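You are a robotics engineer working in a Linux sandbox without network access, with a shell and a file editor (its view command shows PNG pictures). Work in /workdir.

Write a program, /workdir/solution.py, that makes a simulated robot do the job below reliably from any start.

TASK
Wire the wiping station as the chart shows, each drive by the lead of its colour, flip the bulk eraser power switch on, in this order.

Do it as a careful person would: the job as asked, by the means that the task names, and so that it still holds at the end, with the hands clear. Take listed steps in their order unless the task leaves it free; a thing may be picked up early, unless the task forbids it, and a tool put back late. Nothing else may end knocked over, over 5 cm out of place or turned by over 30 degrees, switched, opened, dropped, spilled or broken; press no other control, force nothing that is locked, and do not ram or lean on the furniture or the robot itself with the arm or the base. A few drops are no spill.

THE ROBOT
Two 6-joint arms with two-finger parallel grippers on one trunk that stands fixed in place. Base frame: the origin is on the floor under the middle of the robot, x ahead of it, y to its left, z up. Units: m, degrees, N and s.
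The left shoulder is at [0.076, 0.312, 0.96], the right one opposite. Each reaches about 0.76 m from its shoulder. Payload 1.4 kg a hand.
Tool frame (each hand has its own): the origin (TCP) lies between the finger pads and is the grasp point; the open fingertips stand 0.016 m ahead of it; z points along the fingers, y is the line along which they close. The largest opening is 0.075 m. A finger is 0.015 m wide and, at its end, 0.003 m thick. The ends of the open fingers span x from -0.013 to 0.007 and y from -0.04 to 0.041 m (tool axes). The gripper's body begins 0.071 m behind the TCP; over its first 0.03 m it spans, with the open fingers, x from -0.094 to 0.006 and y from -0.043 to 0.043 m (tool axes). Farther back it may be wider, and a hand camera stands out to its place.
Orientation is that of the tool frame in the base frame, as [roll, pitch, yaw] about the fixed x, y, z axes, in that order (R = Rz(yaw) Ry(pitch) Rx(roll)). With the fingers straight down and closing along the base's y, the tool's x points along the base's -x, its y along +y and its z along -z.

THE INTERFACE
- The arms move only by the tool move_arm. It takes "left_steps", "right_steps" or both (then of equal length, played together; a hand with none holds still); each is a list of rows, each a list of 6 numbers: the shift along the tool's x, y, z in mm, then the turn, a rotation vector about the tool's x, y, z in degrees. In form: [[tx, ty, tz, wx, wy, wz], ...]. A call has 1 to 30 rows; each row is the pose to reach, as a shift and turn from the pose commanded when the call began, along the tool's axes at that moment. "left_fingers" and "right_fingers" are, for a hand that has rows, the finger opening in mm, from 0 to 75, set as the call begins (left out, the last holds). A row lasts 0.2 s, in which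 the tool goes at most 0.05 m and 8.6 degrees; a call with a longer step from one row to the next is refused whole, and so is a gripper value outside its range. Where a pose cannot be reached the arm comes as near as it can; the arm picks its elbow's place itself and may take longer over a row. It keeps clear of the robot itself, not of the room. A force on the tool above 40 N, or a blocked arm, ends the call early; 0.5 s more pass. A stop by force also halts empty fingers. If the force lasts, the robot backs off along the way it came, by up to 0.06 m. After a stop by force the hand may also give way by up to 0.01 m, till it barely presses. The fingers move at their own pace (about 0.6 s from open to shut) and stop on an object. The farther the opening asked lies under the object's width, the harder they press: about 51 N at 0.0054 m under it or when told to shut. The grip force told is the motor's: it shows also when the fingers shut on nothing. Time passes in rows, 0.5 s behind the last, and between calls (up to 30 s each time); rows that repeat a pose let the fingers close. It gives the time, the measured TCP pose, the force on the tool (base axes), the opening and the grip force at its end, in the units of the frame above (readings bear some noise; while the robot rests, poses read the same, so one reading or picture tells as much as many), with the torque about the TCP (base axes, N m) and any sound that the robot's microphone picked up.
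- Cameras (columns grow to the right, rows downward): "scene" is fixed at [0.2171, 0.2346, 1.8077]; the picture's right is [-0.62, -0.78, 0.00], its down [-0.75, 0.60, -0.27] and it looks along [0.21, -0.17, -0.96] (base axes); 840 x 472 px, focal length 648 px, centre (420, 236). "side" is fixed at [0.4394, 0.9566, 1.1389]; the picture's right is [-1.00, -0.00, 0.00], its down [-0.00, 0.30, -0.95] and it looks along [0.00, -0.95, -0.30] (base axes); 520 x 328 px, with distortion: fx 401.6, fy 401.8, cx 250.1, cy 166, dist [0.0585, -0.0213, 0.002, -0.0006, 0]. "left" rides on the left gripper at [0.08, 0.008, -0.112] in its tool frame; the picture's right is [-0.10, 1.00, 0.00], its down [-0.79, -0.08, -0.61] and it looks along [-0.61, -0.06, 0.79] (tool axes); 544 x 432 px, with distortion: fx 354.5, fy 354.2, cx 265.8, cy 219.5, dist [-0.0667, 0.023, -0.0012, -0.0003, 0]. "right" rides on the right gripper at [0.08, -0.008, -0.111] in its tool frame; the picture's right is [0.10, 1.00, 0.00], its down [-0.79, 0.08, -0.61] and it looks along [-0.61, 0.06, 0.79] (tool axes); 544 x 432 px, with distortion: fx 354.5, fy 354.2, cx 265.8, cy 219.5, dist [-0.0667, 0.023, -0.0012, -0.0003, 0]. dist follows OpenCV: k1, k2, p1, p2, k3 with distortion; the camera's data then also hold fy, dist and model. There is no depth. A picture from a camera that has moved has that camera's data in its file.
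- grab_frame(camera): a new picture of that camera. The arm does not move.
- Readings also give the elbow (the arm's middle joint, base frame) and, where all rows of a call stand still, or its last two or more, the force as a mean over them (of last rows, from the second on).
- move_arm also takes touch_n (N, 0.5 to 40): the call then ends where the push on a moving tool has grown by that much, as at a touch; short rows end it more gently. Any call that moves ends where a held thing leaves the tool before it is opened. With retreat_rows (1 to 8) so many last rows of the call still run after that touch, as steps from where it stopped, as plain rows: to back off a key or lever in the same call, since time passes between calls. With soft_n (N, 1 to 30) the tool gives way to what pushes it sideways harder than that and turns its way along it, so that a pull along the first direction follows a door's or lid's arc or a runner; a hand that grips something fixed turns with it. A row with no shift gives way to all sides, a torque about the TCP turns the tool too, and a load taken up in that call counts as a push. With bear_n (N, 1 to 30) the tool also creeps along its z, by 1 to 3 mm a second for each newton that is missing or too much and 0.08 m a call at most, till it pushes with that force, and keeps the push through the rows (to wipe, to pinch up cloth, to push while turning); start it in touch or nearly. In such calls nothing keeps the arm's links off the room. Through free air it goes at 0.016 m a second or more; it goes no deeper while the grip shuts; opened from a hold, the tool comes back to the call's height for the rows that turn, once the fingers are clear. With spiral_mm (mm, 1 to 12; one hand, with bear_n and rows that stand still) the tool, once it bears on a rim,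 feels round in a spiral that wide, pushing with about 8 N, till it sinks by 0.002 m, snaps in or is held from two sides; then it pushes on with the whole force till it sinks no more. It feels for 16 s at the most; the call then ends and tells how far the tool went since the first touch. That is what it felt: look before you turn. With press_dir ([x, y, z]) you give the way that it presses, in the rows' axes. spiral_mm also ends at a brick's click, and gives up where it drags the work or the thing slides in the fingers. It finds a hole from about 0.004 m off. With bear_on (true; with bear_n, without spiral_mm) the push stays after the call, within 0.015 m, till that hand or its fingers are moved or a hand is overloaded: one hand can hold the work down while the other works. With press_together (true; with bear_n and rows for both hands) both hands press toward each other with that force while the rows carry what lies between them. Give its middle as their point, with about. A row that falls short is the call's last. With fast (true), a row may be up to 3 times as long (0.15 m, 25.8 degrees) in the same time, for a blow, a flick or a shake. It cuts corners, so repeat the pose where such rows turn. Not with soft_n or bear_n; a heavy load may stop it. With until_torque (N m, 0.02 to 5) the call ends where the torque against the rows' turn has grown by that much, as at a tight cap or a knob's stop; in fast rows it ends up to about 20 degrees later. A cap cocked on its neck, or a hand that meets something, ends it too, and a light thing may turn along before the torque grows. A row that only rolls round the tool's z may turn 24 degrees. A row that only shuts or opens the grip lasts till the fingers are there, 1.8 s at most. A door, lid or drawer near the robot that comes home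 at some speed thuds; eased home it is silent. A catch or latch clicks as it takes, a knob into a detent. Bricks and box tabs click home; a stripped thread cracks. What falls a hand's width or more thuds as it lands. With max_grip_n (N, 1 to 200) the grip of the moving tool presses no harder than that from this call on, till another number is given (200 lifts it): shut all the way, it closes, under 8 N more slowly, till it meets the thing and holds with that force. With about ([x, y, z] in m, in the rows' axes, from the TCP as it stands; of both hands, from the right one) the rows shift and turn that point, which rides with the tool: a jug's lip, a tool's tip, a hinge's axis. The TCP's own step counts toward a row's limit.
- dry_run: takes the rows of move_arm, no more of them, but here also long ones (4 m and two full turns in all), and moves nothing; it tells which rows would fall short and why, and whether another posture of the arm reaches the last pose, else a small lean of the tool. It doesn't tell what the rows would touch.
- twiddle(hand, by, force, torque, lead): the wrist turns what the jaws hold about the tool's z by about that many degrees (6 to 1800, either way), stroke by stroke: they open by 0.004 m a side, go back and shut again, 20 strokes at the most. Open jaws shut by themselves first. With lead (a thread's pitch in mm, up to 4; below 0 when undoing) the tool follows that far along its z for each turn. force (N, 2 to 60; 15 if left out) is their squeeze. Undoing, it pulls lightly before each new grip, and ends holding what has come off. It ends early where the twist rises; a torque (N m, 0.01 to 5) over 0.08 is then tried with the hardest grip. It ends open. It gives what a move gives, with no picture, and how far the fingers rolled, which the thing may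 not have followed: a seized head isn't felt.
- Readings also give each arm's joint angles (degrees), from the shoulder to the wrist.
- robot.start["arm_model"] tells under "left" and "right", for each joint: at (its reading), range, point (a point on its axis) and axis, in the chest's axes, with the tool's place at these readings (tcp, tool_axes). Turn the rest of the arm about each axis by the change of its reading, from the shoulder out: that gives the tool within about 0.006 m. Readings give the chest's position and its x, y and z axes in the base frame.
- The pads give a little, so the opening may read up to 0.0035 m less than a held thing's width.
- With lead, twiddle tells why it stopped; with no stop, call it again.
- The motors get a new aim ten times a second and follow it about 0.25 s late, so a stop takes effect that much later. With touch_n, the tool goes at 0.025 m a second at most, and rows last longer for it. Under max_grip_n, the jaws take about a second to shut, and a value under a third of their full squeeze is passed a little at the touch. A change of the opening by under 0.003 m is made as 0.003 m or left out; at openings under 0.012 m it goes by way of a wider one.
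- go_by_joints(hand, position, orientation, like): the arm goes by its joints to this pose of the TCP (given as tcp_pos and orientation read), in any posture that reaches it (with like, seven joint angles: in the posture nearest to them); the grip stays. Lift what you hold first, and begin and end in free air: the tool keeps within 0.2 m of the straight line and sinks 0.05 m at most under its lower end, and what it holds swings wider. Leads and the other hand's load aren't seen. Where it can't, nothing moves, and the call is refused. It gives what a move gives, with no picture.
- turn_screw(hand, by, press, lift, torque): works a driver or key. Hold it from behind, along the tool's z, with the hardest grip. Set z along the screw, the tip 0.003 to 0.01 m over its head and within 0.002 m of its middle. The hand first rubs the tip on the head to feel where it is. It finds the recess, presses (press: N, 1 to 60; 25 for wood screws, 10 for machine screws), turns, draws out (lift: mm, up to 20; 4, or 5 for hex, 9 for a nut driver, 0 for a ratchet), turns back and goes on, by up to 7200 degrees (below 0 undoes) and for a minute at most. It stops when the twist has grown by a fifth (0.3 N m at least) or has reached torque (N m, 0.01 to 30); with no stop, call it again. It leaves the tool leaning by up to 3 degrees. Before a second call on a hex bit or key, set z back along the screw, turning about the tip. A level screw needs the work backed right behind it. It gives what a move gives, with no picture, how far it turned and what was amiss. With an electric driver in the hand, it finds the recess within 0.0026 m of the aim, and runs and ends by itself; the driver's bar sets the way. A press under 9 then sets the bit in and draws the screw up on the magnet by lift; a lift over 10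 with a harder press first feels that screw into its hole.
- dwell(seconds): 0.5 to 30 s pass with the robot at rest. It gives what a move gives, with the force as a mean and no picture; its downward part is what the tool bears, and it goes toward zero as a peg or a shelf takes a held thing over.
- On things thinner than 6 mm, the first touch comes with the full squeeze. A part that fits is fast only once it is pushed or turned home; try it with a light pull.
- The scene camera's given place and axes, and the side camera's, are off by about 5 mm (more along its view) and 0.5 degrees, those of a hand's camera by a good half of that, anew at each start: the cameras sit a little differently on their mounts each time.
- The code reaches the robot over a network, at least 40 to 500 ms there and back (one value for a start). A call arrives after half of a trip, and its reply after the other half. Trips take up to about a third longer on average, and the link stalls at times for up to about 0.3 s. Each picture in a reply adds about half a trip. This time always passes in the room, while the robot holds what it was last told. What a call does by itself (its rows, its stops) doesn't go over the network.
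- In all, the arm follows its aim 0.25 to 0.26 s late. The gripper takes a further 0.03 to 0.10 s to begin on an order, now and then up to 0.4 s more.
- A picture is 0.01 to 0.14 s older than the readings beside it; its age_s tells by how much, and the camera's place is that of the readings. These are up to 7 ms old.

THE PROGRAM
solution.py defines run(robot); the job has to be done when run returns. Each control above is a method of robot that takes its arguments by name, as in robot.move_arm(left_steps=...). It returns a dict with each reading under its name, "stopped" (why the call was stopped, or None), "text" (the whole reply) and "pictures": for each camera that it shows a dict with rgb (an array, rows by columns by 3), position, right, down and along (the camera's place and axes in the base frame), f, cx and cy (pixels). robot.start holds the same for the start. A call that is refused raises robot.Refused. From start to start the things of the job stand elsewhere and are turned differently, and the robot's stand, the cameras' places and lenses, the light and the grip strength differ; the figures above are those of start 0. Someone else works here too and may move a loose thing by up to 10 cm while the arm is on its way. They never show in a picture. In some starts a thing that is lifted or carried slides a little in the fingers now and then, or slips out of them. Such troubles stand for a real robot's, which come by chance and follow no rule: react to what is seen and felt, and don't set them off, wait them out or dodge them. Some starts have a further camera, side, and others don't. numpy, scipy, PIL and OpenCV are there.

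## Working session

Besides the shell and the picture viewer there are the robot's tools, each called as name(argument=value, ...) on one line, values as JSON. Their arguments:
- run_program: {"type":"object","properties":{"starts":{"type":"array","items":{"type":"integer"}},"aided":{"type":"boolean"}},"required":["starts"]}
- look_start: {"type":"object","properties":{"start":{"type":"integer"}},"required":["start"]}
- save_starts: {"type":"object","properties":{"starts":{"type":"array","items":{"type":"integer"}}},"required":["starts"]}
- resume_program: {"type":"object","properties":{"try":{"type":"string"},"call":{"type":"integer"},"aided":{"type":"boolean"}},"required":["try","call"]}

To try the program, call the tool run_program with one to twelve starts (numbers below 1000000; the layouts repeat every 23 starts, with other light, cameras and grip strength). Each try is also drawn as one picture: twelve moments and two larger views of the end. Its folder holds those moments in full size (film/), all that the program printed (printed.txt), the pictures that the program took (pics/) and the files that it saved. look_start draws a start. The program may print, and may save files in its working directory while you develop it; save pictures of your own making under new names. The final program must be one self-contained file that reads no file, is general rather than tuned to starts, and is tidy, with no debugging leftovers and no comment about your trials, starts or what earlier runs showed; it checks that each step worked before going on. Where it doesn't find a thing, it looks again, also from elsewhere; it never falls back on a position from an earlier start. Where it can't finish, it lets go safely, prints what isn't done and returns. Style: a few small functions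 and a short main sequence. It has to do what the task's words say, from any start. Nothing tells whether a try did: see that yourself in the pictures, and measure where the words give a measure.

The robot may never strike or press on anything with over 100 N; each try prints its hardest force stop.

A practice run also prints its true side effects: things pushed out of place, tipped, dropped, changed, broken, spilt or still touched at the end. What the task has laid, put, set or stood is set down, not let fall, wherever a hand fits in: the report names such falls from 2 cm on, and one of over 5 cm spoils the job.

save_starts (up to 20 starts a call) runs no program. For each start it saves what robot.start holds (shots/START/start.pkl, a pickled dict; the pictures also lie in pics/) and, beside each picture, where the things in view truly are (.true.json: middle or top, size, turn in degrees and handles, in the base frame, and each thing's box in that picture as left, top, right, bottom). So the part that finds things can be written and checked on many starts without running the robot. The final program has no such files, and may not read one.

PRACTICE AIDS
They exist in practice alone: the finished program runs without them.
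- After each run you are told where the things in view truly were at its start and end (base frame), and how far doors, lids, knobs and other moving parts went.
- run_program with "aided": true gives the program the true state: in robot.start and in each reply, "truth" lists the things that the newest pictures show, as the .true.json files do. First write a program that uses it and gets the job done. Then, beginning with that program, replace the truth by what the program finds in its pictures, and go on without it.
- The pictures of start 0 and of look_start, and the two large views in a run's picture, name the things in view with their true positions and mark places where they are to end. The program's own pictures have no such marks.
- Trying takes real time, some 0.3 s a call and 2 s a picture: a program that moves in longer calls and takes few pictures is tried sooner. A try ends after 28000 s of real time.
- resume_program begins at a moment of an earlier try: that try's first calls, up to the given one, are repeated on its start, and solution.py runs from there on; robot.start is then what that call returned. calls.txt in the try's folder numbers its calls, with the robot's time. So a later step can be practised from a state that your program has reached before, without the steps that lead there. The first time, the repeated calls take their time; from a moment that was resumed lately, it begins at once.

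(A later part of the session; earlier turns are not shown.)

```bash
cd /workdir; cat core.py
```

```text
from contextlib import suppress
import numpy as np
import cv2
from scipy.spatial.transform import Rotation

SIDES = ("left", "right")
SIGN = {"left": 1, "right": -1}
OTHER = {"left": "right", "right": "left"}
TABLE = 0.74


def rot(*degrees):
    return Rotation.from_rotvec(np.ravel(degrees), degrees=True).as_matrix()


def turn_of(R):
    return Rotation.from_matrix(R[:3, :3]).as_rotvec(degrees=True)


def frame(p=(0, 0, 0), R=np.eye(3)):
    T = np.eye(4)
    T[:3, :3], T[:3, 3] = R, p
    return T


def at(T, points):
    return np.asarray(points) @ T[:3, :3].T + T[:3, 3]


def up(T, dz):
    return frame([0, 0, dz]) @ T


inv = np.linalg.inv
norm = np.linalg.norm
DOWN = np.diag([-1.0, 1, -1])


def tool(p, yaw, lean):
    """Tool pose with the fingers leaning from straight down toward the heading yaw."""
    return frame(p, rot(0, 0, yaw) @ rot(0, -lean, 0) @ DOWN)


WRIST = np.array([-0.044, 0, -0.1663])
UPPER, FORE, NECK = 0.264, np.array([0.245, 0, 0.06]), 0.074
BEND = np.degrees(np.arctan2(FORE[2], FORE[0]))
LOW = np.array([-140, -88, BEND, -88, -88, -118])
HIGH = np.array([140, 118, 175, 88, 88, 118])
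STIFFNESS = np.array([80, 80, 80, 10, 10, 10])
FRICTION = np.array([0.35, 0.7, 1.0, 1.55, 1.2, 1.35])
STICTION = np.array([0.45, 1.1, -1.0, 1.1, 0.9, 1.2])


def base(side):
    return np.array([0.06, 0.3 * SIGN[side], 0.96])


def forward(side, q):
    fore, neck = q[1] + q[2] - 90, q[1] + q[2] + q[3] - 180
    wrist = [0.02, 0, 0] + rot(0, q[1], 0)[:, 2] * UPPER + rot(0, fore, 0) @ FORE - rot(0, neck, 0)[:, 2] * NECK
    R = Rotation.from_euler("ZYX", [q[0], neck, q[4]], degrees=True).as_matrix() @ rot(0, 0, q[5]) @ DOWN
    return frame(base(side) + rot(0, 0, q[0]) @ wrist - R @ WRIST, R)


def joints(side, T):
    """Joint angles for a tool pose; where it is too far away, those of the stretched arm."""
    wrist = at(T, WRIST) - base(side)
    pan = np.degrees(np.arctan2(wrist[1], wrist[0]))
    neck, roll, spin = Rotation.from_matrix(rot(0, 0, -pan) @ T[:3, :3] @ DOWN).as_euler("YXZ")
    out, high = np.hypot(*wrist[:2]) - 0.02 + NECK * np.sin(neck), wrist[2] + NECK * np.cos(neck)
    fore = norm(FORE)
    cos = np.clip((out ** 2 + high ** 2 - UPPER ** 2 - fore ** 2) / (2 * UPPER * fore), -1, 0.997)
    elbow = np.arccos(cos)
    lift = np.arctan2(out, high) - np.arctan2(fore * np.sin(elbow), UPPER + fore * cos)
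    return np.r_[pan, np.degrees([lift, elbow, neck - lift - elbow, roll, spin]) + [0, BEND, 180 - BEND, 0, 0]]


def slack(side, T):
    """Degrees left to the nearest joint limit."""
    q = joints(side, T)
    return np.minimum(q - LOW, HIGH - q).min()


def pushing(side, T, point, force):
    """Joint aims with which the soft arm stays at T and exerts force at a point of the tool."""
    q = joints(side, T)
    lever = [(at(forward(side, q + 0.01 * e), point) - at(forward(side, q), point)) / np.radians(0.01) for e in np.eye(6)]
    return q + np.degrees(np.array(lever) @ force / STIFFNESS)


def read_pose(state, side):
    return frame(state[side + "_tcp_pos"], Rotation.from_euler("xyz", state[side + "_orientation"], degrees=True).as_matrix())


class Rig:
    """The robot, with how far its joints lie off their readings, and the joint angles that each arm was last told."""

    def __init__(self, robot):
        self.robot, self.state, self.aim, self.heard = robot, robot.start, {}, ""
        self.offset = {side: np.zeros(6) for side in SIDES}
        for side in SIDES:
            self.anchor(side)

    def correct(self, offsets):
        self.aim = {side: self.aim[side] - self.offset[side] + offsets[side] for side in SIDES}
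        self.offset = offsets

    def corrected(self, side, T):
        return forward(side, joints(side, T) + self.offset[side])

    def pose(self, side):
        return self.corrected(side, read_pose(self.state, side))

    def aimed(self, side):
        return forward(side, self.aim[side])

    def width(self, side):
        return self.state[side + "_grip_width"]

    def anchor(self, side):
        """Tells the arm to be where it is, so that its aim is known."""
        self.aim[side] = joints(side, self.pose(side))
        with suppress(self.robot.Refused):
            self.state = self.robot.go_by_joints(hand=side, position=self.state[side + "_tcp_pos"],
                                                 orientation=self.state[side + "_orientation"])

    def steps(self, side, rows):
        """The arm's own form of rows of joint angles, of which the last becomes its aim."""
        told = np.clip(np.array(rows) - self.offset[side], LOW + [1, 1, 3, 1, 1, 1], HIGH - 1)
        begin, self.aim[side] = forward(side, self.aim[side] - self.offset[side]), told[-1] + self.offset[side]
        return [np.r_[S[:3, 3] * 1000, turn_of(S)].tolist() for S in (inv(begin) @ forward(side, q) for q in told)]

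    def play(self, paths, fingers=None, squeeze=200):
        """Runs rows of joint angles for one or both arms; False if the robot stopped early."""
        count = max(map(len, paths.values()))
        for first in range(0, count, 30):
            call = {side + "_fingers": mm for side, mm in (fingers or {}).items() if first == 0}
            if call:
                call["max_grip_n"] = squeeze
            for side, path in paths.items():
                call[side + "_steps"] = self.steps(side, (list(path) + [path[-1]] * count)[first:min(first + 30, count)])
            try:
                self.state = self.robot.move_arm(fast=True, **call)
            except self.robot.Refused:
                self.state = dict(self.state, stopped="refused", heard=None)
            self.heard += str(self.state.get("heard") or "")
            if self.state["stopped"] or "out of reach" in self.state["text"]:
                for side in paths:
                    self.anchor(side)
                return False
        return True

    def path(self, side, poses, speed=0.4):
        """Rows that ease through the poses at about this top speed."""
        knots = np.array([self.aim[side]] + [joints(side, T) for T in poses])
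        fine = np.concatenate([np.linspace(a, b, 12, endpoint=False) for a, b in zip(knots, knots[1:])] + [knots[-1:]])
        places = [forward(side, q) for q in fine]
        steps = [max(norm(a[:3, 3] - b[:3, 3]), norm(turn_of(inv(a) @ b)) * 0.0055, 1e-6)
                 for a, b in zip(places, places[1:])]
        way = np.r_[0, np.cumsum(steps)]
        count = int(np.ceil(way[-1] / (0.2 * speed) * 1.3))
        t = np.arange(1, count + 1) / count
        done = (t - 0.3 * np.sin(2 * np.pi * t) / (2 * np.pi)) * way[-1]
        return list(np.array([np.interp(done, way, q) for q in fine.T]).T)

    def move(self, side, *poses, speed=0.4, fingers=None, settle=False):
        rows = self.path(side, poses, speed)
        if settle:
            rows += shake(rows[-1])
        return self.play({side: rows}, None if fingers is None else {side: fingers})

    def grip(self, side, mm, squeeze=200):
        self.play({side: [self.aim[side]]}, {side: mm}, squeeze)
        return self.width(side)


def shake(q):
    """A dying shake about q, which frees the joints from their stiction."""
    return [q + a * STICTION for a in (1.4, 1.4, -1.2, -1.2, 1.0, 1.0, -0.8, -0.8, 0.6, 0.6, 0)]
```

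```bash
cd /workdir; cat job.py
```

```text
from plug import *
from leads import *
from chart import *

GRIP = np.array([-0.0038, 0, 0.0117])
LEAN = 59
SNUG = np.array([-0.002, 0, -0.0023])
HANG = np.array([0.395, 0.03, 0.875])
SEARCH = np.array([[0, 0, 0], [0, 0, 1], [-3, 0, 2], [0, 3, -1], [3, 0, 3], [0, -3, -2], [0, 0, 0]]) / 100
NIP = 15
PATIENCE = 2000


def heading_of(T):
    return np.degrees(np.arctan2(-T[0, 1], T[1, 1]))


def lean_of(T):
    return np.degrees(np.arctan2(norm(T[:2, 2]), -T[2, 2]))


def grasp(point, heading, back=0.0, rise=0.0, lean=LEAN):
    """The tool's pose for holding an upright plug at this point, or back from there and above."""
    return tool(point + rot(0, 0, heading) @ [-back, 0, rise], heading, lean) @ frame(-GRIP)


HELD = inv(grasp(np.zeros(3), 0))


class Lost(Exception):
    """A hand has lost its end of the lead, or has to take it anew."""

    def __init__(self, side):
        self.side = side


class Arms(Rig):
    """The rig with its hand cameras, calibrated on the fingers, and with what the hands hold."""

    def __init__(self, robot):
        self.told, self.mount, self.holds = {}, {}, {}
        for side in SIDES:
            picture, hand = robot.start["pictures"][side], read_pose(robot.start, side)
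            self.told[side] = inv(hand) @ placed(picture)
            view = View(picture, hand, self.told[side])
            view.free[330:] = 0
            hand = fit([view], fingers(robot.start[side + "_grip_width"]), hand, [0.003, 0.003, 0.004] + [0.3] * 3, (25, 8, 3))[0]
            self.mount[side] = inv(hand) @ placed(picture)
        super().__init__(robot)

    def play(self, paths, fingers=None, squeeze=200):
        for side in fingers or {}:
            self.holds.pop(side, None)
        done = super().play(paths, fingers, squeeze)
        for side, thing in list(self.holds.items()):
            if self.width(side) < {"cable": 0.0009, "plug": 0.013}[thing]:
                print("SLIPPED", side, thing, self.width(side))  #D
                del self.holds[side]
                raise Lost(side)
        return done

    def wait(self, seconds):
        self.state = self.robot.dwell(seconds=seconds)

    def lag(self, side):
        """How far the hand is held above its aim."""
        return self.pose(side)[2, 3] - self.aimed(side)[2, 3]

    def look(self, side):
        picture = self.robot.grab_frame(camera=side)["pictures"][side]
        return View(picture, self.corrected(side, placed(picture) @ inv(self.told[side])), self.mount[side], self.width(side))

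    def look_past_fingers(self, side, T):
        """One view from T, put together from a picture with shut and one with open fingers."""
        self.play({side: self.path(side, [T]) + [joints(side, T)] * 2}, {side: 0})
        shut = self.look(side)
        self.grip(side, 75)
        view = self.look(side)
        both, fill = shut.free * view.free > 0, shut.free > view.free
        view.rgb[fill], view.free[fill] = shut.rgb[fill] * view.rgb[both].mean(0) / shut.rgb[both].mean(0), 1
        return view

    def together(self, poses, speed=0.3):
        """Moves both arms through their poses in the same time."""
        paths = {side: np.array(self.path(side, poses[side], speed)) for side in poses}
        count = max(map(len, paths.values()))
        for side, path in paths.items():
            rows, times = np.r_[[self.aim[side]], path], np.linspace(0, len(path), count + 1)[1:]
            paths[side] = list(np.array([np.interp(times, range(len(rows)), q) for q in rows.T]).T)
        return self.play(paths)


def home(side):
    return tool([0.3, 0.35 * SIGN[side], 1.04], 0, 30)


def leave_start(arms):
    """Brings both hands home, over whatever stands beside the table."""
    ways = {side: [home(side)] for side in SIDES}
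    for side in SIDES:
        y = arms.pose(side)[1, 3]
        if abs(y) > 0.5:
            ways[side][:0] = tool([0.25, y, 1.13], 15 * SIGN[side], 55), up(home(side), 0.06)
    arms.together(ways, 0.4)


def watching(point, heading, distance=0.09):
    return grasp(point, heading, distance, distance, 45)


class Station:
    """The poses of the rack and, in its axes, of the hub, what goes where, and what is plugged in."""

    def __init__(self):
        self.rack, self.hub, self.drives, self.ports, self.seated = None, None, None, None, set()

    def find(self, arms, side):
        """Finds the rack and the hub from above; gives the view that shows them, or None."""
        for point in ((0.37, 0.04, 0.96), (0.35, 0.08, 0.97), (0.38, 0, 0.95), (0.36, 0.04, 1.0)):
            view = arms.look_past_fingers(side, tool(point, 0, 22))
            rack, order, quality = find_rack(view)
            hub, digits = find_hub(view, rack @ frame([-0.105, 0, -0.0755]), (0.04, 0.07))
            print("survey", side, rack[:3, 3], turn_of(rack), order, quality, (inv(rack) @ hub)[:3, 3], turn_of(hub), digits)  #D
            if quality > 0.7 and digits >= 5:
                self.rack, self.hub, self.drives = rack, inv(rack) @ hub, order
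                return view

    def sights(self, arms, side):
        """An arm's joint readings in three postures, each with the hand's pose as seen in the rack's axes."""
        view, s = self.find(arms, side), SIGN[side]
        if view is None:
            return []
        seen = [(view, self.rack)]
        for T in (watching(HANG, -55 * s), grasp(self.rack[:3, 3] + [-0.08, 0, 0.06], 20 * s)):
            arms.move(side, T)
            view = arms.look(side)
            rack, quality = fit([view], rack_parts(self.drives), self.rack, [0.012] * 3 + [3] * 3, (60, 40, 20, 8, 3))
            print("  sight", rack[:3, 3], turn_of(rack), quality)  #D
            seen += [(view, rack)] * int(quality > 0.7)
        return [(side, joints(side, view.hand), inv(rack) @ view.hand) for view, rack in seen]

    def survey(self, arms):
        """Reads the chart, and finds the station and by it the errors of the joints' readings."""
        for attempt in range(3):
            sights = []
            for side in SIDES:
                sights += self.sights(arms, side)
                for y, yaw in np.array([(0.05, 0), (0.15, -10)]) * SIGN[side]:
                    self.ports = self.ports or read_chart(arms.look_past_fingers(side, tool([0.43, y, 1.07], yaw, 40)))
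                arms.move(side, home(side))
            offsets, rack, misfit = calibrate(sights)
            print("CALIBRATED", offsets, rack[:3, 3], turn_of(rack), misfit, len(sights), self.ports)  #D
            if self.ports and len(sights) >= 6 - attempt and misfit < 3 + attempt:
                arms.correct(offsets)
                self.rack, self.table = rack, rack[2, 3] - 0.104
                return True
        return False

    def socket(self, colour, end):
        if end == "drive":
            return self.rack @ frame(DRIVES[self.drives.index(colour)])
        return self.rack @ self.hub @ frame(PORTS[self.ports.index(colour)] if end == "hub" else SWITCH)

    def refit(self, view, end, clear=False):
        """Corrects the station's pose from a close view of the drives and of the hub's digits; False if it does not show."""
        level = frame(self.rack[:3, 3], rot(0, 0, turn_of(self.rack)[2]))
        rack, quality = fit([view], rack_parts(self.drives), level, [0.005] * 3 + [0.7, 0.7, 1.5], (30, 15, 8, 3))
        if clear and quality < 0.5:
            rack, quality = fit([view], rack_parts(self.drives), level, [0.015] * 3 + [1, 1, 3], (60, 40, 20, 8, 3))
        self.dbg = f"{quality:.2f} {(rack[:3, 3] * 1000).round(1)} {turn_of(rack).round(1)}"  #D
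        if quality > 0.5:
            self.rack = rack
        if end == "drive":
            return quality > 0.4
        if clear:
            hub = find_hub(view, self.rack @ self.hub, (0.02, 0.018))[0]
            hub, digits = fit_digits(view, hub, [0.005, 0.005, 0.003, 0.3, 0.1, 1.5])
            change = inv(self.rack @ self.hub) @ hub
            self.dbg += f" n{digits} {(change[:3, 3] * 1000).round(1)}"  #D
            if digits >= 3 and abs(change[2, 3]) < 0.0025:
                self.hub = self.hub @ frame(change[:3, 3] * [1, 1, 0], rot(0, 0, turn_of(change)[2]))
        else:
            hub, digits = fit_digits(view, self.rack @ self.hub, [0.001 if quality > 0.5 else 0.003] * 3 + [0.15, 0.1, 0.3])
            self.dbg += f" n{digits} {((hub - self.rack @ self.hub)[:3, 3] * 1000).round(1)}"  #D
            self.rack = hub @ inv(self.hub)
        return quality > 0.4 or digits >= 3

    def clear_of_leads(self, side, T):
        """T, shifted outward to where the camera can rise and sink without hooking a wired lead."""
        gap = SIGN[side] * (at(T, HAND[-2])[1] - self.rack[1, 3])
        return frame([0, SIGN[side] * np.clip(0.24 - gap, 0, 0.08), 0]) @ T


def drawn_back(side, T):
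    """T, drawn back until the arm is well short of stretched, where its friction would read as a large force."""
    return max((frame([-back, 0, 0]) @ T for back in np.arange(0, 0.1, 0.005)), key=lambda P: min(joints(side, P)[2], BEND + 28))


def touch_table(arms, side, T):
    """Lowers the fingertips to T and on until the table holds them back, and gives its height."""
    bearing = lambda depth, force: pushing(side, up(T, -depth), FINGERTIP, [0, 0, -force])
    give = T[2, 3] - forward(side, bearing(0, 8))[2, 3]
    rows = arms.path(side, [T], 0.06) + [bearing(0, force) for force in (2, 4, 6)]
    for depth in (0.003, 0.009, 0.015):
        arms.play({side: rows + [bearing(depth, 8)] * 2})
        if arms.lag(side) > 0.85 * give + 0.001:
            break
        rows = []
    return min(at(arms.pose(side), [[0.006, 0, 0.016], [-0.007, 0, 0.016]])[:, 2])


def pinch(arms, side, station, plan, misses):
    """Takes a lead lightly by its cable and lifts it a little; False if the fingers have none, or two."""
    opening, trim = float(np.clip(2000 * plan.room - 18, 14, 36)), np.zeros(3)
    astray = 0.025 + 0.005 * min(misses, 4)
    way_out = [drawn_back(side, station.clear_of_leads(side, up(plan.pose, dz))) for dz in (0.05, 0.11)]
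    arms.move(side, *way_out[::-1], drawn_back(side, up(plan.pose, 0.05)), fingers=75)
    view = arms.look(side)
    T = aim_pinch(view, plan, astray)
    for attempt in range(3):
        if T is None:
            break
        arms.move(side, frame(trim) @ up(T, 0.02), fingers=opening, settle=plan.room < 0.02)
        height, now = touch_table(arms, side, frame(trim) @ T), arms.pose(side)
        T = aim_pinch(view, plan._replace(pose=up(T, height - at(T, FINGERTIP)[2])), astray)
        if T is None:
            break
        off = at(inv(now), T[:3, 3])
        print("  touch", round(height, 4), "off", off, opening)  #D
        if abs(off[1]) * 1000 > max(opening / 2 - 7, 3) and attempt < 2:
            trim += now[:3, 1] * off[1] * [0.8, 0.8, 0]
            arms.move(side, up(now, 0.02))
            continue
        arms.play({side: [joints(side, up(arms.aimed(side), -0.004))] * 2}, {side: 12})
        if arms.grip(side, 0, NIP) > 0.004:
            arms.grip(side, 0, NIP)
        print("  post", arms.width(side), arms.state[side + "_grip_force"])  #D
        arms.move(side, drawn_back(side, up(now, 0.055)), speed=0.15)
        print("  pinched", arms.width(side), arms.state[side + "_grip_force"])  #D
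        if 0.0012 < arms.width(side) < 0.0045:
            arms.move(side, *way_out, speed=0.2)
            arms.holds[side] = "cable"
            return True
        arms.move(side, up(now, 0.01))
        arms.grip(side, opening)
        break
    arms.move(side, drawn_back(side, up(plan.pose, 0.05)), *way_out)
    return False


def lay_down(arms, side, station, fast=False):
    """Lays what a hand may still hold on the table: at its side, or before the hub if it is fast in a drive."""
    print("LAY DOWN", side)  #D
    arms.holds.pop(side, None)
    s, z = SIGN[side], min(arms.aimed(side)[2, 3], 1.08)
    x, far, near = (station.rack[0, 3] - 0.2, 0, 0) if fast else (0.43, 0.33 * s, 0.24 * s)
    high = tool([x, 0.04 + far, z], 0, np.interp(z, (0.85, 1.08), (10, 50)))
    arms.move(side, high, tool([x, 0.04 + near, station.table + 0.03], 0, 20), speed=0.2)
    arms.grip(side, 40)
    arms.move(side, up(arms.aimed(side), 0.1), home(side))


def pick_lead(arms, station, colours, sides):
    """Looks over the table until a hand has pinched one of these leads behind a plug; gives the hand and the pinch."""
    missed = []
    for x, y in ((0.49, 0.35), (0.42, 0.2), (0.51, 0.27)):
        for side in list(sides):
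            s = SIGN[side]
            for attempt in range(4):
                view = arms.look_past_fingers(side, tool([x, 0.04 + y * s, 0.93], -90 * s, -8))
                middle = [x + 0.03, 0.04 + (y - 0.12) * s, station.table + 0.003]
                plan = plan_pinch(side, view, middle, colours, station.rack, station.rack @ station.hub, missed)
                if not plan:
                    sides.reverse()
                    break
                print("plan", side, plan.colour, plan.pose[:3, 3], plan.way, round(plan.room, 3), np.round(plan_pinch.dbg[:3], 1))  #D
                if pinch(arms, side, station, plan, len(missed)):
                    if plan.way:
                        return side, plan
                    lay_down(arms, side, station)
                missed.append(at(plan.pose, FINGERTIP))
                arms.move(side, tool([0.45, 0.04 + y * s, 0.93], 0, 0))
            arms.move(side, home(side))
    return None, None


def find_held(views):
    """The pose in the hand of a plug that the fingers have centred: how far ahead and how high its edges show."""
    shifts, score = np.moveaxis(np.mgrid[-0.02:0.0141:0.001, -0.0006:0.0007:0.0006, -0.014:0.011:0.0003], 0, -1).reshape(-1, 3), 0
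    points = np.linspace(CREASES[:, [0, 1, 2]], CREASES[:, [0, 3, 4]], 7, axis=1) / 1000
    for view in views:
        rgb = cv2.GaussianBlur(np.sqrt(view.rgb), (0, 0), 0.8)
        pixels = view.pixels(at(view.hand @ HELD, shifts[:, None, None] + points))
        along = pixels[0, :, -1] - pixels[0, :, 0]
        gx, gy = (sample(cv2.Sobel(rgb, cv2.CV_32F, *d), pixels).mean(2) for d in ((1, 0), (0, 1)))
        score += np.log(norm(gx * along[:, 1:] - gy * along[:, :1], axis=2) / norm(along, axis=1) + 3) @ CREASES[:, 5]
    return HELD @ frame(shifts[score.argmax()] * [1, 0, 1])


def facing(side, plug):
    """The heading, of the two, at which this hand takes the plug by its narrow sides."""
    return (heading_of(plug) + 55 * SIGN[side] + 90) % 180 - 90 - 55 * SIGN[side]


def present(arms, side, plug):
    """Turns and shifts the other hand if this one cannot take the plug that hangs from it; True if it did."""
    other, s = OTHER[side], SIGN[side]
    moves = [frame(HANG, rot(0, 0, turn)) @ frame(-plug[:3, 3]) for turn in range(-90, 91, 5)]
    strain = lambda M: abs(facing(side, M @ plug) + 50 * s)
    holding = lambda T: abs(heading_of(T) - 45 * s) + 20 * max(4 - slack(other, T), 0)
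    crowding = lambda M: 3 * max(40 - s * (heading_of(M @ arms.aimed(other)) - facing(side, M @ plug)), 0)
< truncated lines 312-403 >
...GN[side]), 0.075)
        arms.move(side, above, before, T, fingers=50, speed=0.25, settle=True)
        if close_on(arms, side, T, 0.0165 + 0.0001 * attempt):
            arms.holds[side] = "plug"
            return True
        lean += 1.5 * (not 0.005 < arms.width(side) < 0.02)
        arms.grip(side, 60)
        arms.move(side, before, speed=0.2)
        if lean_of(plug) < 165 and attempt % 2:
            comb(arms, side, plug)
    return False


def raised(side):
    """The pose in which the other end of a lead, held by a plug, hangs ready."""
    return grasp(HANG + [0.028, 0.035 * SIGN[side], 0.285], -70 * SIGN[side])


def ready(side):
    return grasp(HANG + [0.02, 0.09 * SIGN[side], 0.14], -30 * SIGN[side])


def hand_over(arms, side, plan):
    """From a pinched cable to the far plug in the other hand, with the near plug hanging from it."""
    other, s = OTHER[side], SIGN[side]
    place = lambda x, y, z, yaw, lean: tool(HANG + [x, y * s, z], yaw * s, lean)
    (x, y), top = arms.aimed(side)[:2, 3].clip([0.42, -0.31], [0.48, 0.39]), 0.305 - plan.way
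    arms.move(side, tool([x, y, 0.95], 0.6 * heading_of(plan.pose), 15), tool([x, y, 1.12], 0, 50), speed=0.25)
    arms.wait(1)
    arms.robot.grab_frame(camera="scene")  #D
    arms.together({side: [place(-0.01, 0.24, top, -10, 50), place(-0.035, 0.035, top, -50, 60)], other: [watching(HANG, 70 * s)]}, 0.25)
    if not catch(arms, other, plan.colour):
        return False
    arms.together({side: [place(0, 0.11, 0.15, -60, 60), place(-0.008, 0.012, plan.way + 0.005, -60, 70)],
                   other: [place(0, -0.08, 0.13, 70, LEAN), raised(other)]}, 0.2)
    arms.grip(side, 75)
    return True


class Reaching:
    """A hand at a socket or the switch. Places are those of the tip of what it holds, in the target's axes."""

    def __init__(self, arms, side, station, colour, end, held=HELD):
        self.arms, self.side, self.station, self.target = arms, side, station, (colour, end)
        self.held, self.socket = held, station.socket(colour, end)
        self.trim, self.level, self.pull, self.drift = np.array([0, -0.001 * SIGN[side], 0]), 0, 4.2, 0

    def pose(self, place, tilt=0):
        return self.socket @ frame(place, rot(0, tilt, 0)) @ frame(-TIP) @ inv(self.held)

    def place(self):
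        return at(inv(self.socket) @ self.arms.pose(self.side) @ self.held, TIP)

    def row(self, place, force, going=(0, 0, 0), tilt=0):
        """Joint aims for exerting a force at a place, with what the joints' friction takes when the tip is on its way."""
        T = self.pose(place, tilt)
        way = joints(self.side, self.pose(place + 0.001 * np.array(going), tilt)) - joints(self.side, T)
        return pushing(self.side, T, at(self.held, TIP), self.socket[:3, :3] @ force) + FRICTION * np.tanh(way / 0.03)

    def look(self, clear=False):
        view = self.arms.look(self.side)
        self.sighted = self.station.refit(view, self.target[1], clear)
        self.seen = inv(self.station.socket(*self.target)) @ view.hand
        print("  ", *self.target, self.arms.robot.tag, "q", self.station.dbg, "miss", (self.miss() * 1000).round(1), turn_of(self.seen @ self.held).round(1), self.arms.heard, self.arms.robot.near(str(self.target[0]), view.hand @ self.held))  #D
        return view

    def miss(self):
        return at(self.seen @ self.held, TIP) - [0, 0, self.level]

    def approach(self, *places):
        """Looks at the target from these places, and gives the views."""
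        views = []
        for place in places:
            self.arms.move(self.side, self.pose(place), speed=0.25)
            views.append(self.look(clear=True))
            self.socket = self.station.socket(*self.target)
        return views


class Plugging(Reaching):
    """A held plug at its socket."""

    def entered(self):
        x, y, z = self.miss()
        return abs(x) < 0.007 and abs(y) < 0.003 and -0.012 < z < -0.0013

    def land(self, place, first):
        """Sets the tip down. The first time tells how high the surface shows."""
        self.landed = place + self.trim
        lift = [] if first else [self.pose(self.place() + [0, 0, 0.016])]
        hover = self.arms.path(self.side, lift + [self.pose(self.landed + [0, 0, 0.007])], 0.15)
        self.arms.play({self.side: hover + shake(hover[-1]) + [self.row(self.landed, [0, 0, -f], (0, 0, -1)) for f in (0, 2, 4, 4)]})
        self.look()
        x, y, z = self.miss()
        if first and (abs(z) < 0.0013 or x > 0.005 and abs(z) < 0.0025):
            self.level = z
        self.trim = np.clip(self.trim + (place - self.miss()) * [1, 1, 0] * (0.9 if first else 0.6), -0.012, 0.012)

    def draw_back(self):
        """Drags the tip over the socket's mouth and presses; the next drag allows for how this one fell short or strayed."""
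        x, y, z = self.miss()
        ways = np.r_[np.arange(0, x + 0.009, 0.0015), x + 0.009]
        rows = [self.row(self.landed - [way, 0, 0], [-self.pull, 0, -4], (-1, 0, 0)) for way in ways]
        presses = ((0.007, 7), (0.002, 10), (0, 10), (0, 10), (0, 4))
        self.arms.play({self.side: rows + [self.row(self.landed - [x + way, 0, 0], [0, 0, -f], (0, 0, -1)) for way, f in presses]})
        self.look()
        self.pull = min(self.pull + 0.7 * (self.miss()[0] > -0.003), 7)
        self.drift = np.clip(0.65 * (self.miss()[1] - y), -0.002, 0.002)

    def enter(self, aside):
        """Measures how the plug sits in the fingers, sets it down behind the socket and draws it back until it drops in."""
        self.held, self.level = find_held(self.approach((-0.04, 0, 0.035), (0.006, 0, 0.016))), 0
        print("   held", ((inv(HELD) @ self.held)[:3, 3] * 1000).round(1), self.arms.width(self.side))  #D
        for attempt, behind in enumerate((0.008, 0.006, 0.006, 0.008, 0.006, 0.007)):
            if not self.sighted:
                break
            self.land(np.array([behind, aside - self.drift, 0]), attempt == 0)
            x, y, z = self.miss()
            if not self.entered() and -0.001 < x < 0.014 and abs(y - aside + self.drift) < 0.0012 and z > -0.003:
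                self.draw_back()
            if self.entered():
                return True
        return False

    def seat(self):
        """Pushes the entered plug home, rocking it more and more, until it snaps in."""
        for force, rock in ((18, -4), (21, -8), (22, 8), (24, -10), (24, 10), (27, -7), (28, 7)):
            if "snap" in self.arms.heard or not self.entered():
                break
            place = self.place() - [0, 0, 0.002]
            steps = ((0.5, 0), (1, 0), (1, 0.4), (1, 0.7), (1, 1), (1, 1), (1, -0.2), (1, -0.5), (0.5, 0), (0, 0), (0, 0))
            self.arms.play({self.side: [self.row(place, [0, 0, -share * force], tilt=tilt * rock) for share, tilt in steps]})
            print("SEAT", force, self.arms.heard)  #D
            if "snap" not in self.arms.heard:
                self.look()
        return "snap" in self.arms.heard

    def pull_out(self, *forces):
        """Draws the plug out of the socket; False if it is fast."""
        for force in forces:
            place = self.place()
            steps = ((0, 0.5), (0, 1), (0, 1), (0, 1), (0.01, 0.5), (0.025, 0))
            self.arms.play({self.side: [self.row(place + [0, 0, z], [0, 0, share * force]) for z, share in steps]})
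            print("PULL", force, self.place() - place, self.arms.heard)  #D
            if self.place()[2] > place[2] + 0.012:
                return True
        self.arms.move(self.side, self.pose(place))
        return False

    def leave(self):
        self.arms.play({self.side: [joints(self.side, self.arms.pose(self.side))]}, {self.side: 32})
        self.arms.move(self.side, self.pose((-0.035, 0, 0.002)), self.pose((-0.08, 0, 0.035)), home(self.side), speed=0.3)


def plug_in(arms, side, station, colour, end):
    """Puts the held plug into its socket and lets go of it."""
    plug, arms.heard = Plugging(arms, side, station, colour, end), ""
    if (end, arms.robot.force_hang.get(end, 0)) == (end, 1):  #D
        arms.robot.force_hang[end] = 0; plug.approach((-0.04, 0, 0.035), (0.006, 0, 0.016)); raise Lost(side)  #D
    for aside in (0, 0.0007, -0.0007):
        if plug.enter(aside) and plug.seat() or not plug.pull_out(7, 11) and plug.entered():
            station.seated.add((colour, end))
            return plug.leave()
    raise Lost(side)


def beside(station, colour, side):
    """Where this hand waits with its end of a lead while the other works at the drive."""
    return grasp(station.socket(colour, "drive")[:3, 3] + [-0.045, 0.135 * SIGN[side], 0.12], -45 * SIGN[side], lean=55)


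def unplug(arms, side, station, colour):
    """Takes a lead's plug out of its drive again."""
    print("UNPLUG", side, colour)  #D
    plug = Plugging(arms, side, station, colour, "drive")
    arms.move(side, plug.pose((-0.08, 0, 0.035)), fingers=36)
    plug.approach((-0.04, 0, 0.015), (-0.025, 0, 0))
    arms.move(side, plug.pose((0.003, 0, -0.005)), speed=0.15, settle=True)
    if 0.015 < arms.grip(side, 0) < 0.0175 and plug.pull_out(18, 27):
        arms.holds[side] = "plug"
        station.seated.remove((colour, "drive"))
    else:
        plug.leave()


def drive_hand(station, colour):
    """The hand that takes a lead's end to its drive, so that both ends are in easy reach."""
    reach = lambda side, end: slack(side, station.socket(colour, end) @ frame([0, 0, 0.03]) @ inv(HELD))
    return max(SIDES, key=lambda side: min(reach(side, "drive"), reach(OTHER[side], "hub")))


def connect(arms, station, colour):
    """With one plug in each hand: the drive's end first, then the hub's."""
    side = drive_hand(station, colour)
    other = OTHER[side]
    drive, port = station.socket(colour, "drive")[:3, 3], station.socket(colour, "hub")[:3, 3]
    arms.together({side: [ready(side), grasp(drive + [-0.08, 0, 0.11], 0)],
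                   other: [ready(other), beside(station, colour, other)]}, 0.25)
    plug_in(arms, side, station, colour, "drive")
    arms.move(other, grasp(port + [-0.07, 0, 0.13], 0), speed=0.25)
    plug_in(arms, other, station, colour, "hub")


def hang_again(arms, station, colour, side):
    """Lets this hand's end of the lead hang from the other hand once more, pulled straight; False if that hand has no plug."""
    other = OTHER[side]
    print("HANG AGAIN", side, arms.holds)  #D
    if side not in arms.holds:
        arms.grip(side, 40)
    if (colour, "drive") in station.seated:
        arms.move(side, up(arms.aimed(side), 0.04), ready(side), beside(station, colour, side))
        unplug(arms, other, station, colour)
    if arms.holds.get(other) != "plug":
        return False
    arms.together({k: [up(arms.aimed(k), 0.04), ready(k)] for k in SIDES}, 0.2)
    low = grasp(HANG, -60 * SIGN[side], 0, 0.02) if side in arms.holds else watching(HANG, -60 * SIGN[side])
    arms.together({other: [raised(other)], side: [low]}, 0.2)
    if side in arms.holds:
        tug(arms, side, low)
    return True


def wire(arms, station, side, plan):
    """From a pinched lead to both its ends in their sockets; where that fails, the hands let go of it."""
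    for attempt in range(5):
        try:
            hanging = hang_again(arms, station, plan.colour, side) if attempt else hand_over(arms, side, plan)
            if hanging and catch(arms, side, plan.colour):
                arms.robot.check("both", arms, station, plan.colour, side)  #D
                return connect(arms, station, plan.colour)
            if (plan.colour, "drive") not in station.seated:
                break
        except Lost as lost:
            side = lost.side
    let_go(arms, station, (plan.colour, "drive") in station.seated)


def let_go(arms, station, fast):
    """Frees both hands, of which the last lays down what it holds: before the hub if the lead's other end is fast."""
    order, arms.holds = sorted(SIDES, key=lambda side: (side in arms.holds, arms.width(side) < 0.02)), {}
    arms.grip(order[0], 60)
    arms.move(order[0], arms.aimed(order[0]) @ frame([0, 0, -0.05]), home(order[0]))
    lay_down(arms, order[1], station, fast)


def tilt_lever(arms, side, station, swing, force):
    """Takes the switch's lever by its sides and tilts it over about its pivot, bearing on it so that the hub stays put."""
    hold = tool(rot(0, -25, 0) @ [0, 0, 0.017], 0, 55) @ frame([0.001, 0, -0.009])
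    lever, start = Reaching(arms, side, station, None, "switch", inv(frame(TIP) @ hold)), np.array([-0.012, 0, 0.008])
    arms.move(side, lever.pose((-0.06, 0, 0.1)), fingers=30)
    lever.approach((-0.04, 0.02, 0.025))
    arms.move(side, lever.pose(start), settle=True)
    lever.look()
    aim = np.clip(0.6 * (start - lever.miss()), -0.005, 0.005)
    arms.move(side, lever.pose(aim), settle=True)
    arms.heard = ""; lever.look()  #D
    if 0.01 < arms.grip(side, 0) < 0.018:
        lever.look()  #D
        steps = [(0, 0.5)] + [(angle, 1) for angle in np.linspace(0, swing, 10)] + [(swing, share) for share in (1, 0.5, 0, 0)]
        arms.play({side: [lever.row(aim, rot(0, angle - 25, 0) @ [0, 0, -share * force], tilt=angle) for angle, share in steps]})
        lever.look()  #D
    arms.grip(side, 30)
    arms.move(side, lever.pose(aim + start), lever.pose((-0.04, 0, 0.025)), lever.pose((-0.06, 0, 0.1)), speed=0.25)


def switch_on(arms, station, side="right"):
    """Flips the switch, and looks from above whether its lever leans away from the robot."""
    for swing, force in ((40, 8), (46, 14), (52, 20), (52, 8)):
        tilt_lever(arms, side, station, swing, force)
        view = arms.look_past_fingers(side, tool([0.37, 0, 0.97], 0, 22))
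        station.refit(view, "hub", True)
        lean = switch_lean(view, find_hub(view, station.rack @ station.hub, (0.03, 0.018))[0])
        print("SWITCH", force, arms.heard, station.dbg, lean)  #D
        if lean > 0.002:
            break
    arms.move(side, home(side))
    return lean > 0.002


def run(robot):
    arms, station, sides = Arms(robot), Station(), list(SIDES)
    sides = sides[::robot.first]  #D
    leave_start(arms)
    if not station.survey(arms):
        return print("Nothing done: the station or its chart was not found.")
    robot.check("cal", arms, station)  #D
    todo = lambda: [colour for colour in station.ports if (colour, "hub") not in station.seated]
    while todo() and arms.state["t"] < PATIENCE:
        side, plan = pick_lead(arms, station, [colour for colour in todo() if (colour, "drive") not in station.seated], sides)
        if not plan:
            break
        wire(arms, station, side, plan)
        robot.grab_frame(camera="scene"), robot.check("done", arms, station, plan.colour, side)  #D
    if todo():
        print("Not done: the leads", ", ".join(todo()), "are not wired, and the switch is still off.")
    elif not switch_on(arms, station):
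        print("Not done: all leads are wired, but the switch is still off.")
```

```bash
cd /workdir; sed -n 300,410p job.py
```

```text
def facing(side, plug):
    """The heading, of the two, at which this hand takes the plug by its narrow sides."""
    return (heading_of(plug) + 55 * SIGN[side] + 90) % 180 - 90 - 55 * SIGN[side]


def present(arms, side, plug):
    """Turns and shifts the other hand if this one cannot take the plug that hangs from it; True if it did."""
    other, s = OTHER[side], SIGN[side]
    moves = [frame(HANG, rot(0, 0, turn)) @ frame(-plug[:3, 3]) for turn in range(-90, 91, 5)]
    strain = lambda M: abs(facing(side, M @ plug) + 50 * s)
    holding = lambda T: abs(heading_of(T) - 45 * s) + 20 * max(4 - slack(other, T), 0)
    crowding = lambda M: 3 * max(40 - s * (heading_of(M @ arms.aimed(other)) - facing(side, M @ plug)), 0)
    move = min(moves, key=lambda M: max(strain(M), holding(M @ arms.aimed(other))) + 0.3 * strain(M) + crowding(M))
    if strain(np.eye(4)) < max(35, strain(move) + 12) and norm(plug[:3, 3] - HANG) < 0.055:
        return False
    print("  present", turn_of(move), HANG - plug[:3, 3])  #D
    arms.together({other: [move @ arms.aimed(other)], side: [watching(HANG, heading_of(arms.aimed(side)))]}, 0.15)
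    return True


def spot(arms, side, colour):
    """The pose of the hanging plug, from looks in two directions; None if it does not show."""
    headings, swinging = [3 - 100 * SIGN[side], 3 - 43 * SIGN[side]], True
    for attempt, shift in enumerate(SEARCH):
        seen = []
        for heading in headings:
            turn = np.linspace(heading_of(arms.aimed(side)), heading, 4)[1:]
            arms.move(side, *[watching(HANG + shift, angle) for angle in turn], fingers=75)
            if swinging:
                arms.wait(3)
            view, swinging = arms.look(side), False
            found, quality = find_plug(view, colour, frame(HANG + shift), 0.075, 42)
            print("  hang", found[:3, 3], round(facing(side, found)), round(180 - lean_of(found)), np.round(find_plug.dbg, 2), arms.robot.tag, arms.robot.near(colour, found))  #D
            seen += [(view, found)] * int(quality > 1.4)
        headings.reverse()
        if len(seen) == 2:
            plug, miss = cross_plug(*zip(*seen), colour)
            print("  cross", plug[:3, 3], round(facing(side, plug)), turn_of(rot(0, 0, -facing(side, plug)) @ plug[:3, :3] @ rot(0, 0, 180 * (abs(facing(side, plug) - heading_of(plug)) % 360 > 90))).round(), round(miss * 1000, 1))  #D
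            if miss < 0.004 + 0.001 * attempt:
                swinging = attempt < 5 and present(arms, side, plug)
                if not swinging:
                    return plug


def catching(side, plug, rise, lean):
    """The tool's pose for taking a hanging plug: it follows the plug's tilt as far as the arm and the cable let it."""
    heading = facing(side, plug)
    x, y, z = rot(0, 0, -heading) @ plug[:3, 2]
    roll, pitch = np.degrees(np.arctan2([-y, x], z))
    pitch = np.interp(pitch, (-20, -3, 0, 4, 8, 15), (-19, -1, 0, 4, 4, 10))
    turns = [rot(0, 0, heading) @ rot(a, 0, 0) @ rot(0, pitch, 0) for a in np.linspace(np.clip(roll, -35, 35), 0, 6)]
    return max((frame(plug[:3, 3], R) @ grasp(np.zeros(3), 0, -0.0035, rise, lean) for R in turns), key=lambda T: min(slack(side, T), 5))


def close_on(arms, side, T, widest):
    """Shuts the fingers on the plug, anew until it sits snugly; False if they do not have it by its narrow sides."""
    for attempt in range(4):
        width = arms.grip(side, 0)
        view = arms.look(side)
        off = (inv(HELD) @ find_held([view]))[:3, 3] - SNUG
        print("CAUGHT", width, (off * 1000).round(1), arms.robot.tag, turn_of(inv(T) @ view.hand).round(1), arms.robot.near(arms.colour, view.hand @ HELD))  #D
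        snug = norm(off / [0.005, 1, 0.003], np.inf) < 1 + 0.15 * attempt
        if not 0.0145 < width < widest + 0.0006 * (not snug):
            break
        if snug and width > 0.0153:
            return True
        arms.grip(side, 50)
        T = T @ HELD @ frame(0.9 * off) @ inv(HELD)
        arms.move(side, T, settle=True)
    return False


def tug(arms, side, T):
    """Pulls down from T on the lead that hangs from the other hand, which takes its kinks out, and lets go."""
    force = {"cable": 3, "plug": 6}[arms.holds[OTHER[side]]] * np.array([0.3, 0.6, 0.8, 1, 1, 1, 1])
    arms.play({side: [pushing(side, up(T, -0.005 * f), GRIP, [0, 0, -f]) for f in force]})
    arms.look(side)  #D
    arms.move(side, T, speed=0.1)
    arms.grip(side, 75)


def comb(arms, side, plug):
    """Closes the fingers loosely round a hanging cable, slides them down onto its plug and tugs."""
    print("COMB", side)  #D
    fork = tool(np.r_[at(plug, [0, 0, 0.03])[:2], plug[2, 3] + 0.02], -60 * SIGN[side], 75) @ frame([0, 0, 0.02])
    arms.move(side, up(fork, 0.06) @ frame([0, 0, -0.07]), up(fork, 0.06), fingers=75, speed=0.25)
    arms.grip(side, 6)
    arms.look(side)  #D
    arms.move(side, fork, speed=0.1)
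    tug(arms, side, fork)
    arms.move(side, fork @ frame([0, 0, -0.07]), speed=0.2)


def catch(arms, side, colour):
    """Takes the plug that hangs from the other hand."""
    lean, rise = LEAN + 1, 0.0025 if arms.holds[OTHER[side]] == "cable" else 0.005
    arms.colour = colour  #D
    for attempt in range(5):
        plug = spot(arms, side, colour)
        if plug is None:
            break
        T, heading = catching(side, plug, rise, lean), facing(side, plug)
        before = frame(rot(0, 0, heading) @ [-0.055, 0, 0.01]) @ T
        above = watching(plug[:3, 3], np.copysign(max(-SIGN[side] * heading, 40), -SIGN[side]), 0.075)
        arms.move(side, above, before, T, fingers=50, speed=0.25, settle=True)
        if close_on(arms, side, T, 0.0165 + 0.0001 * attempt):
            arms.holds[side] = "plug"
            return True
        lean += 1.5 * (not 0.005 < arms.width(side) < 0.02)
        arms.grip(side, 60)
        arms.move(side, before, speed=0.2)
```

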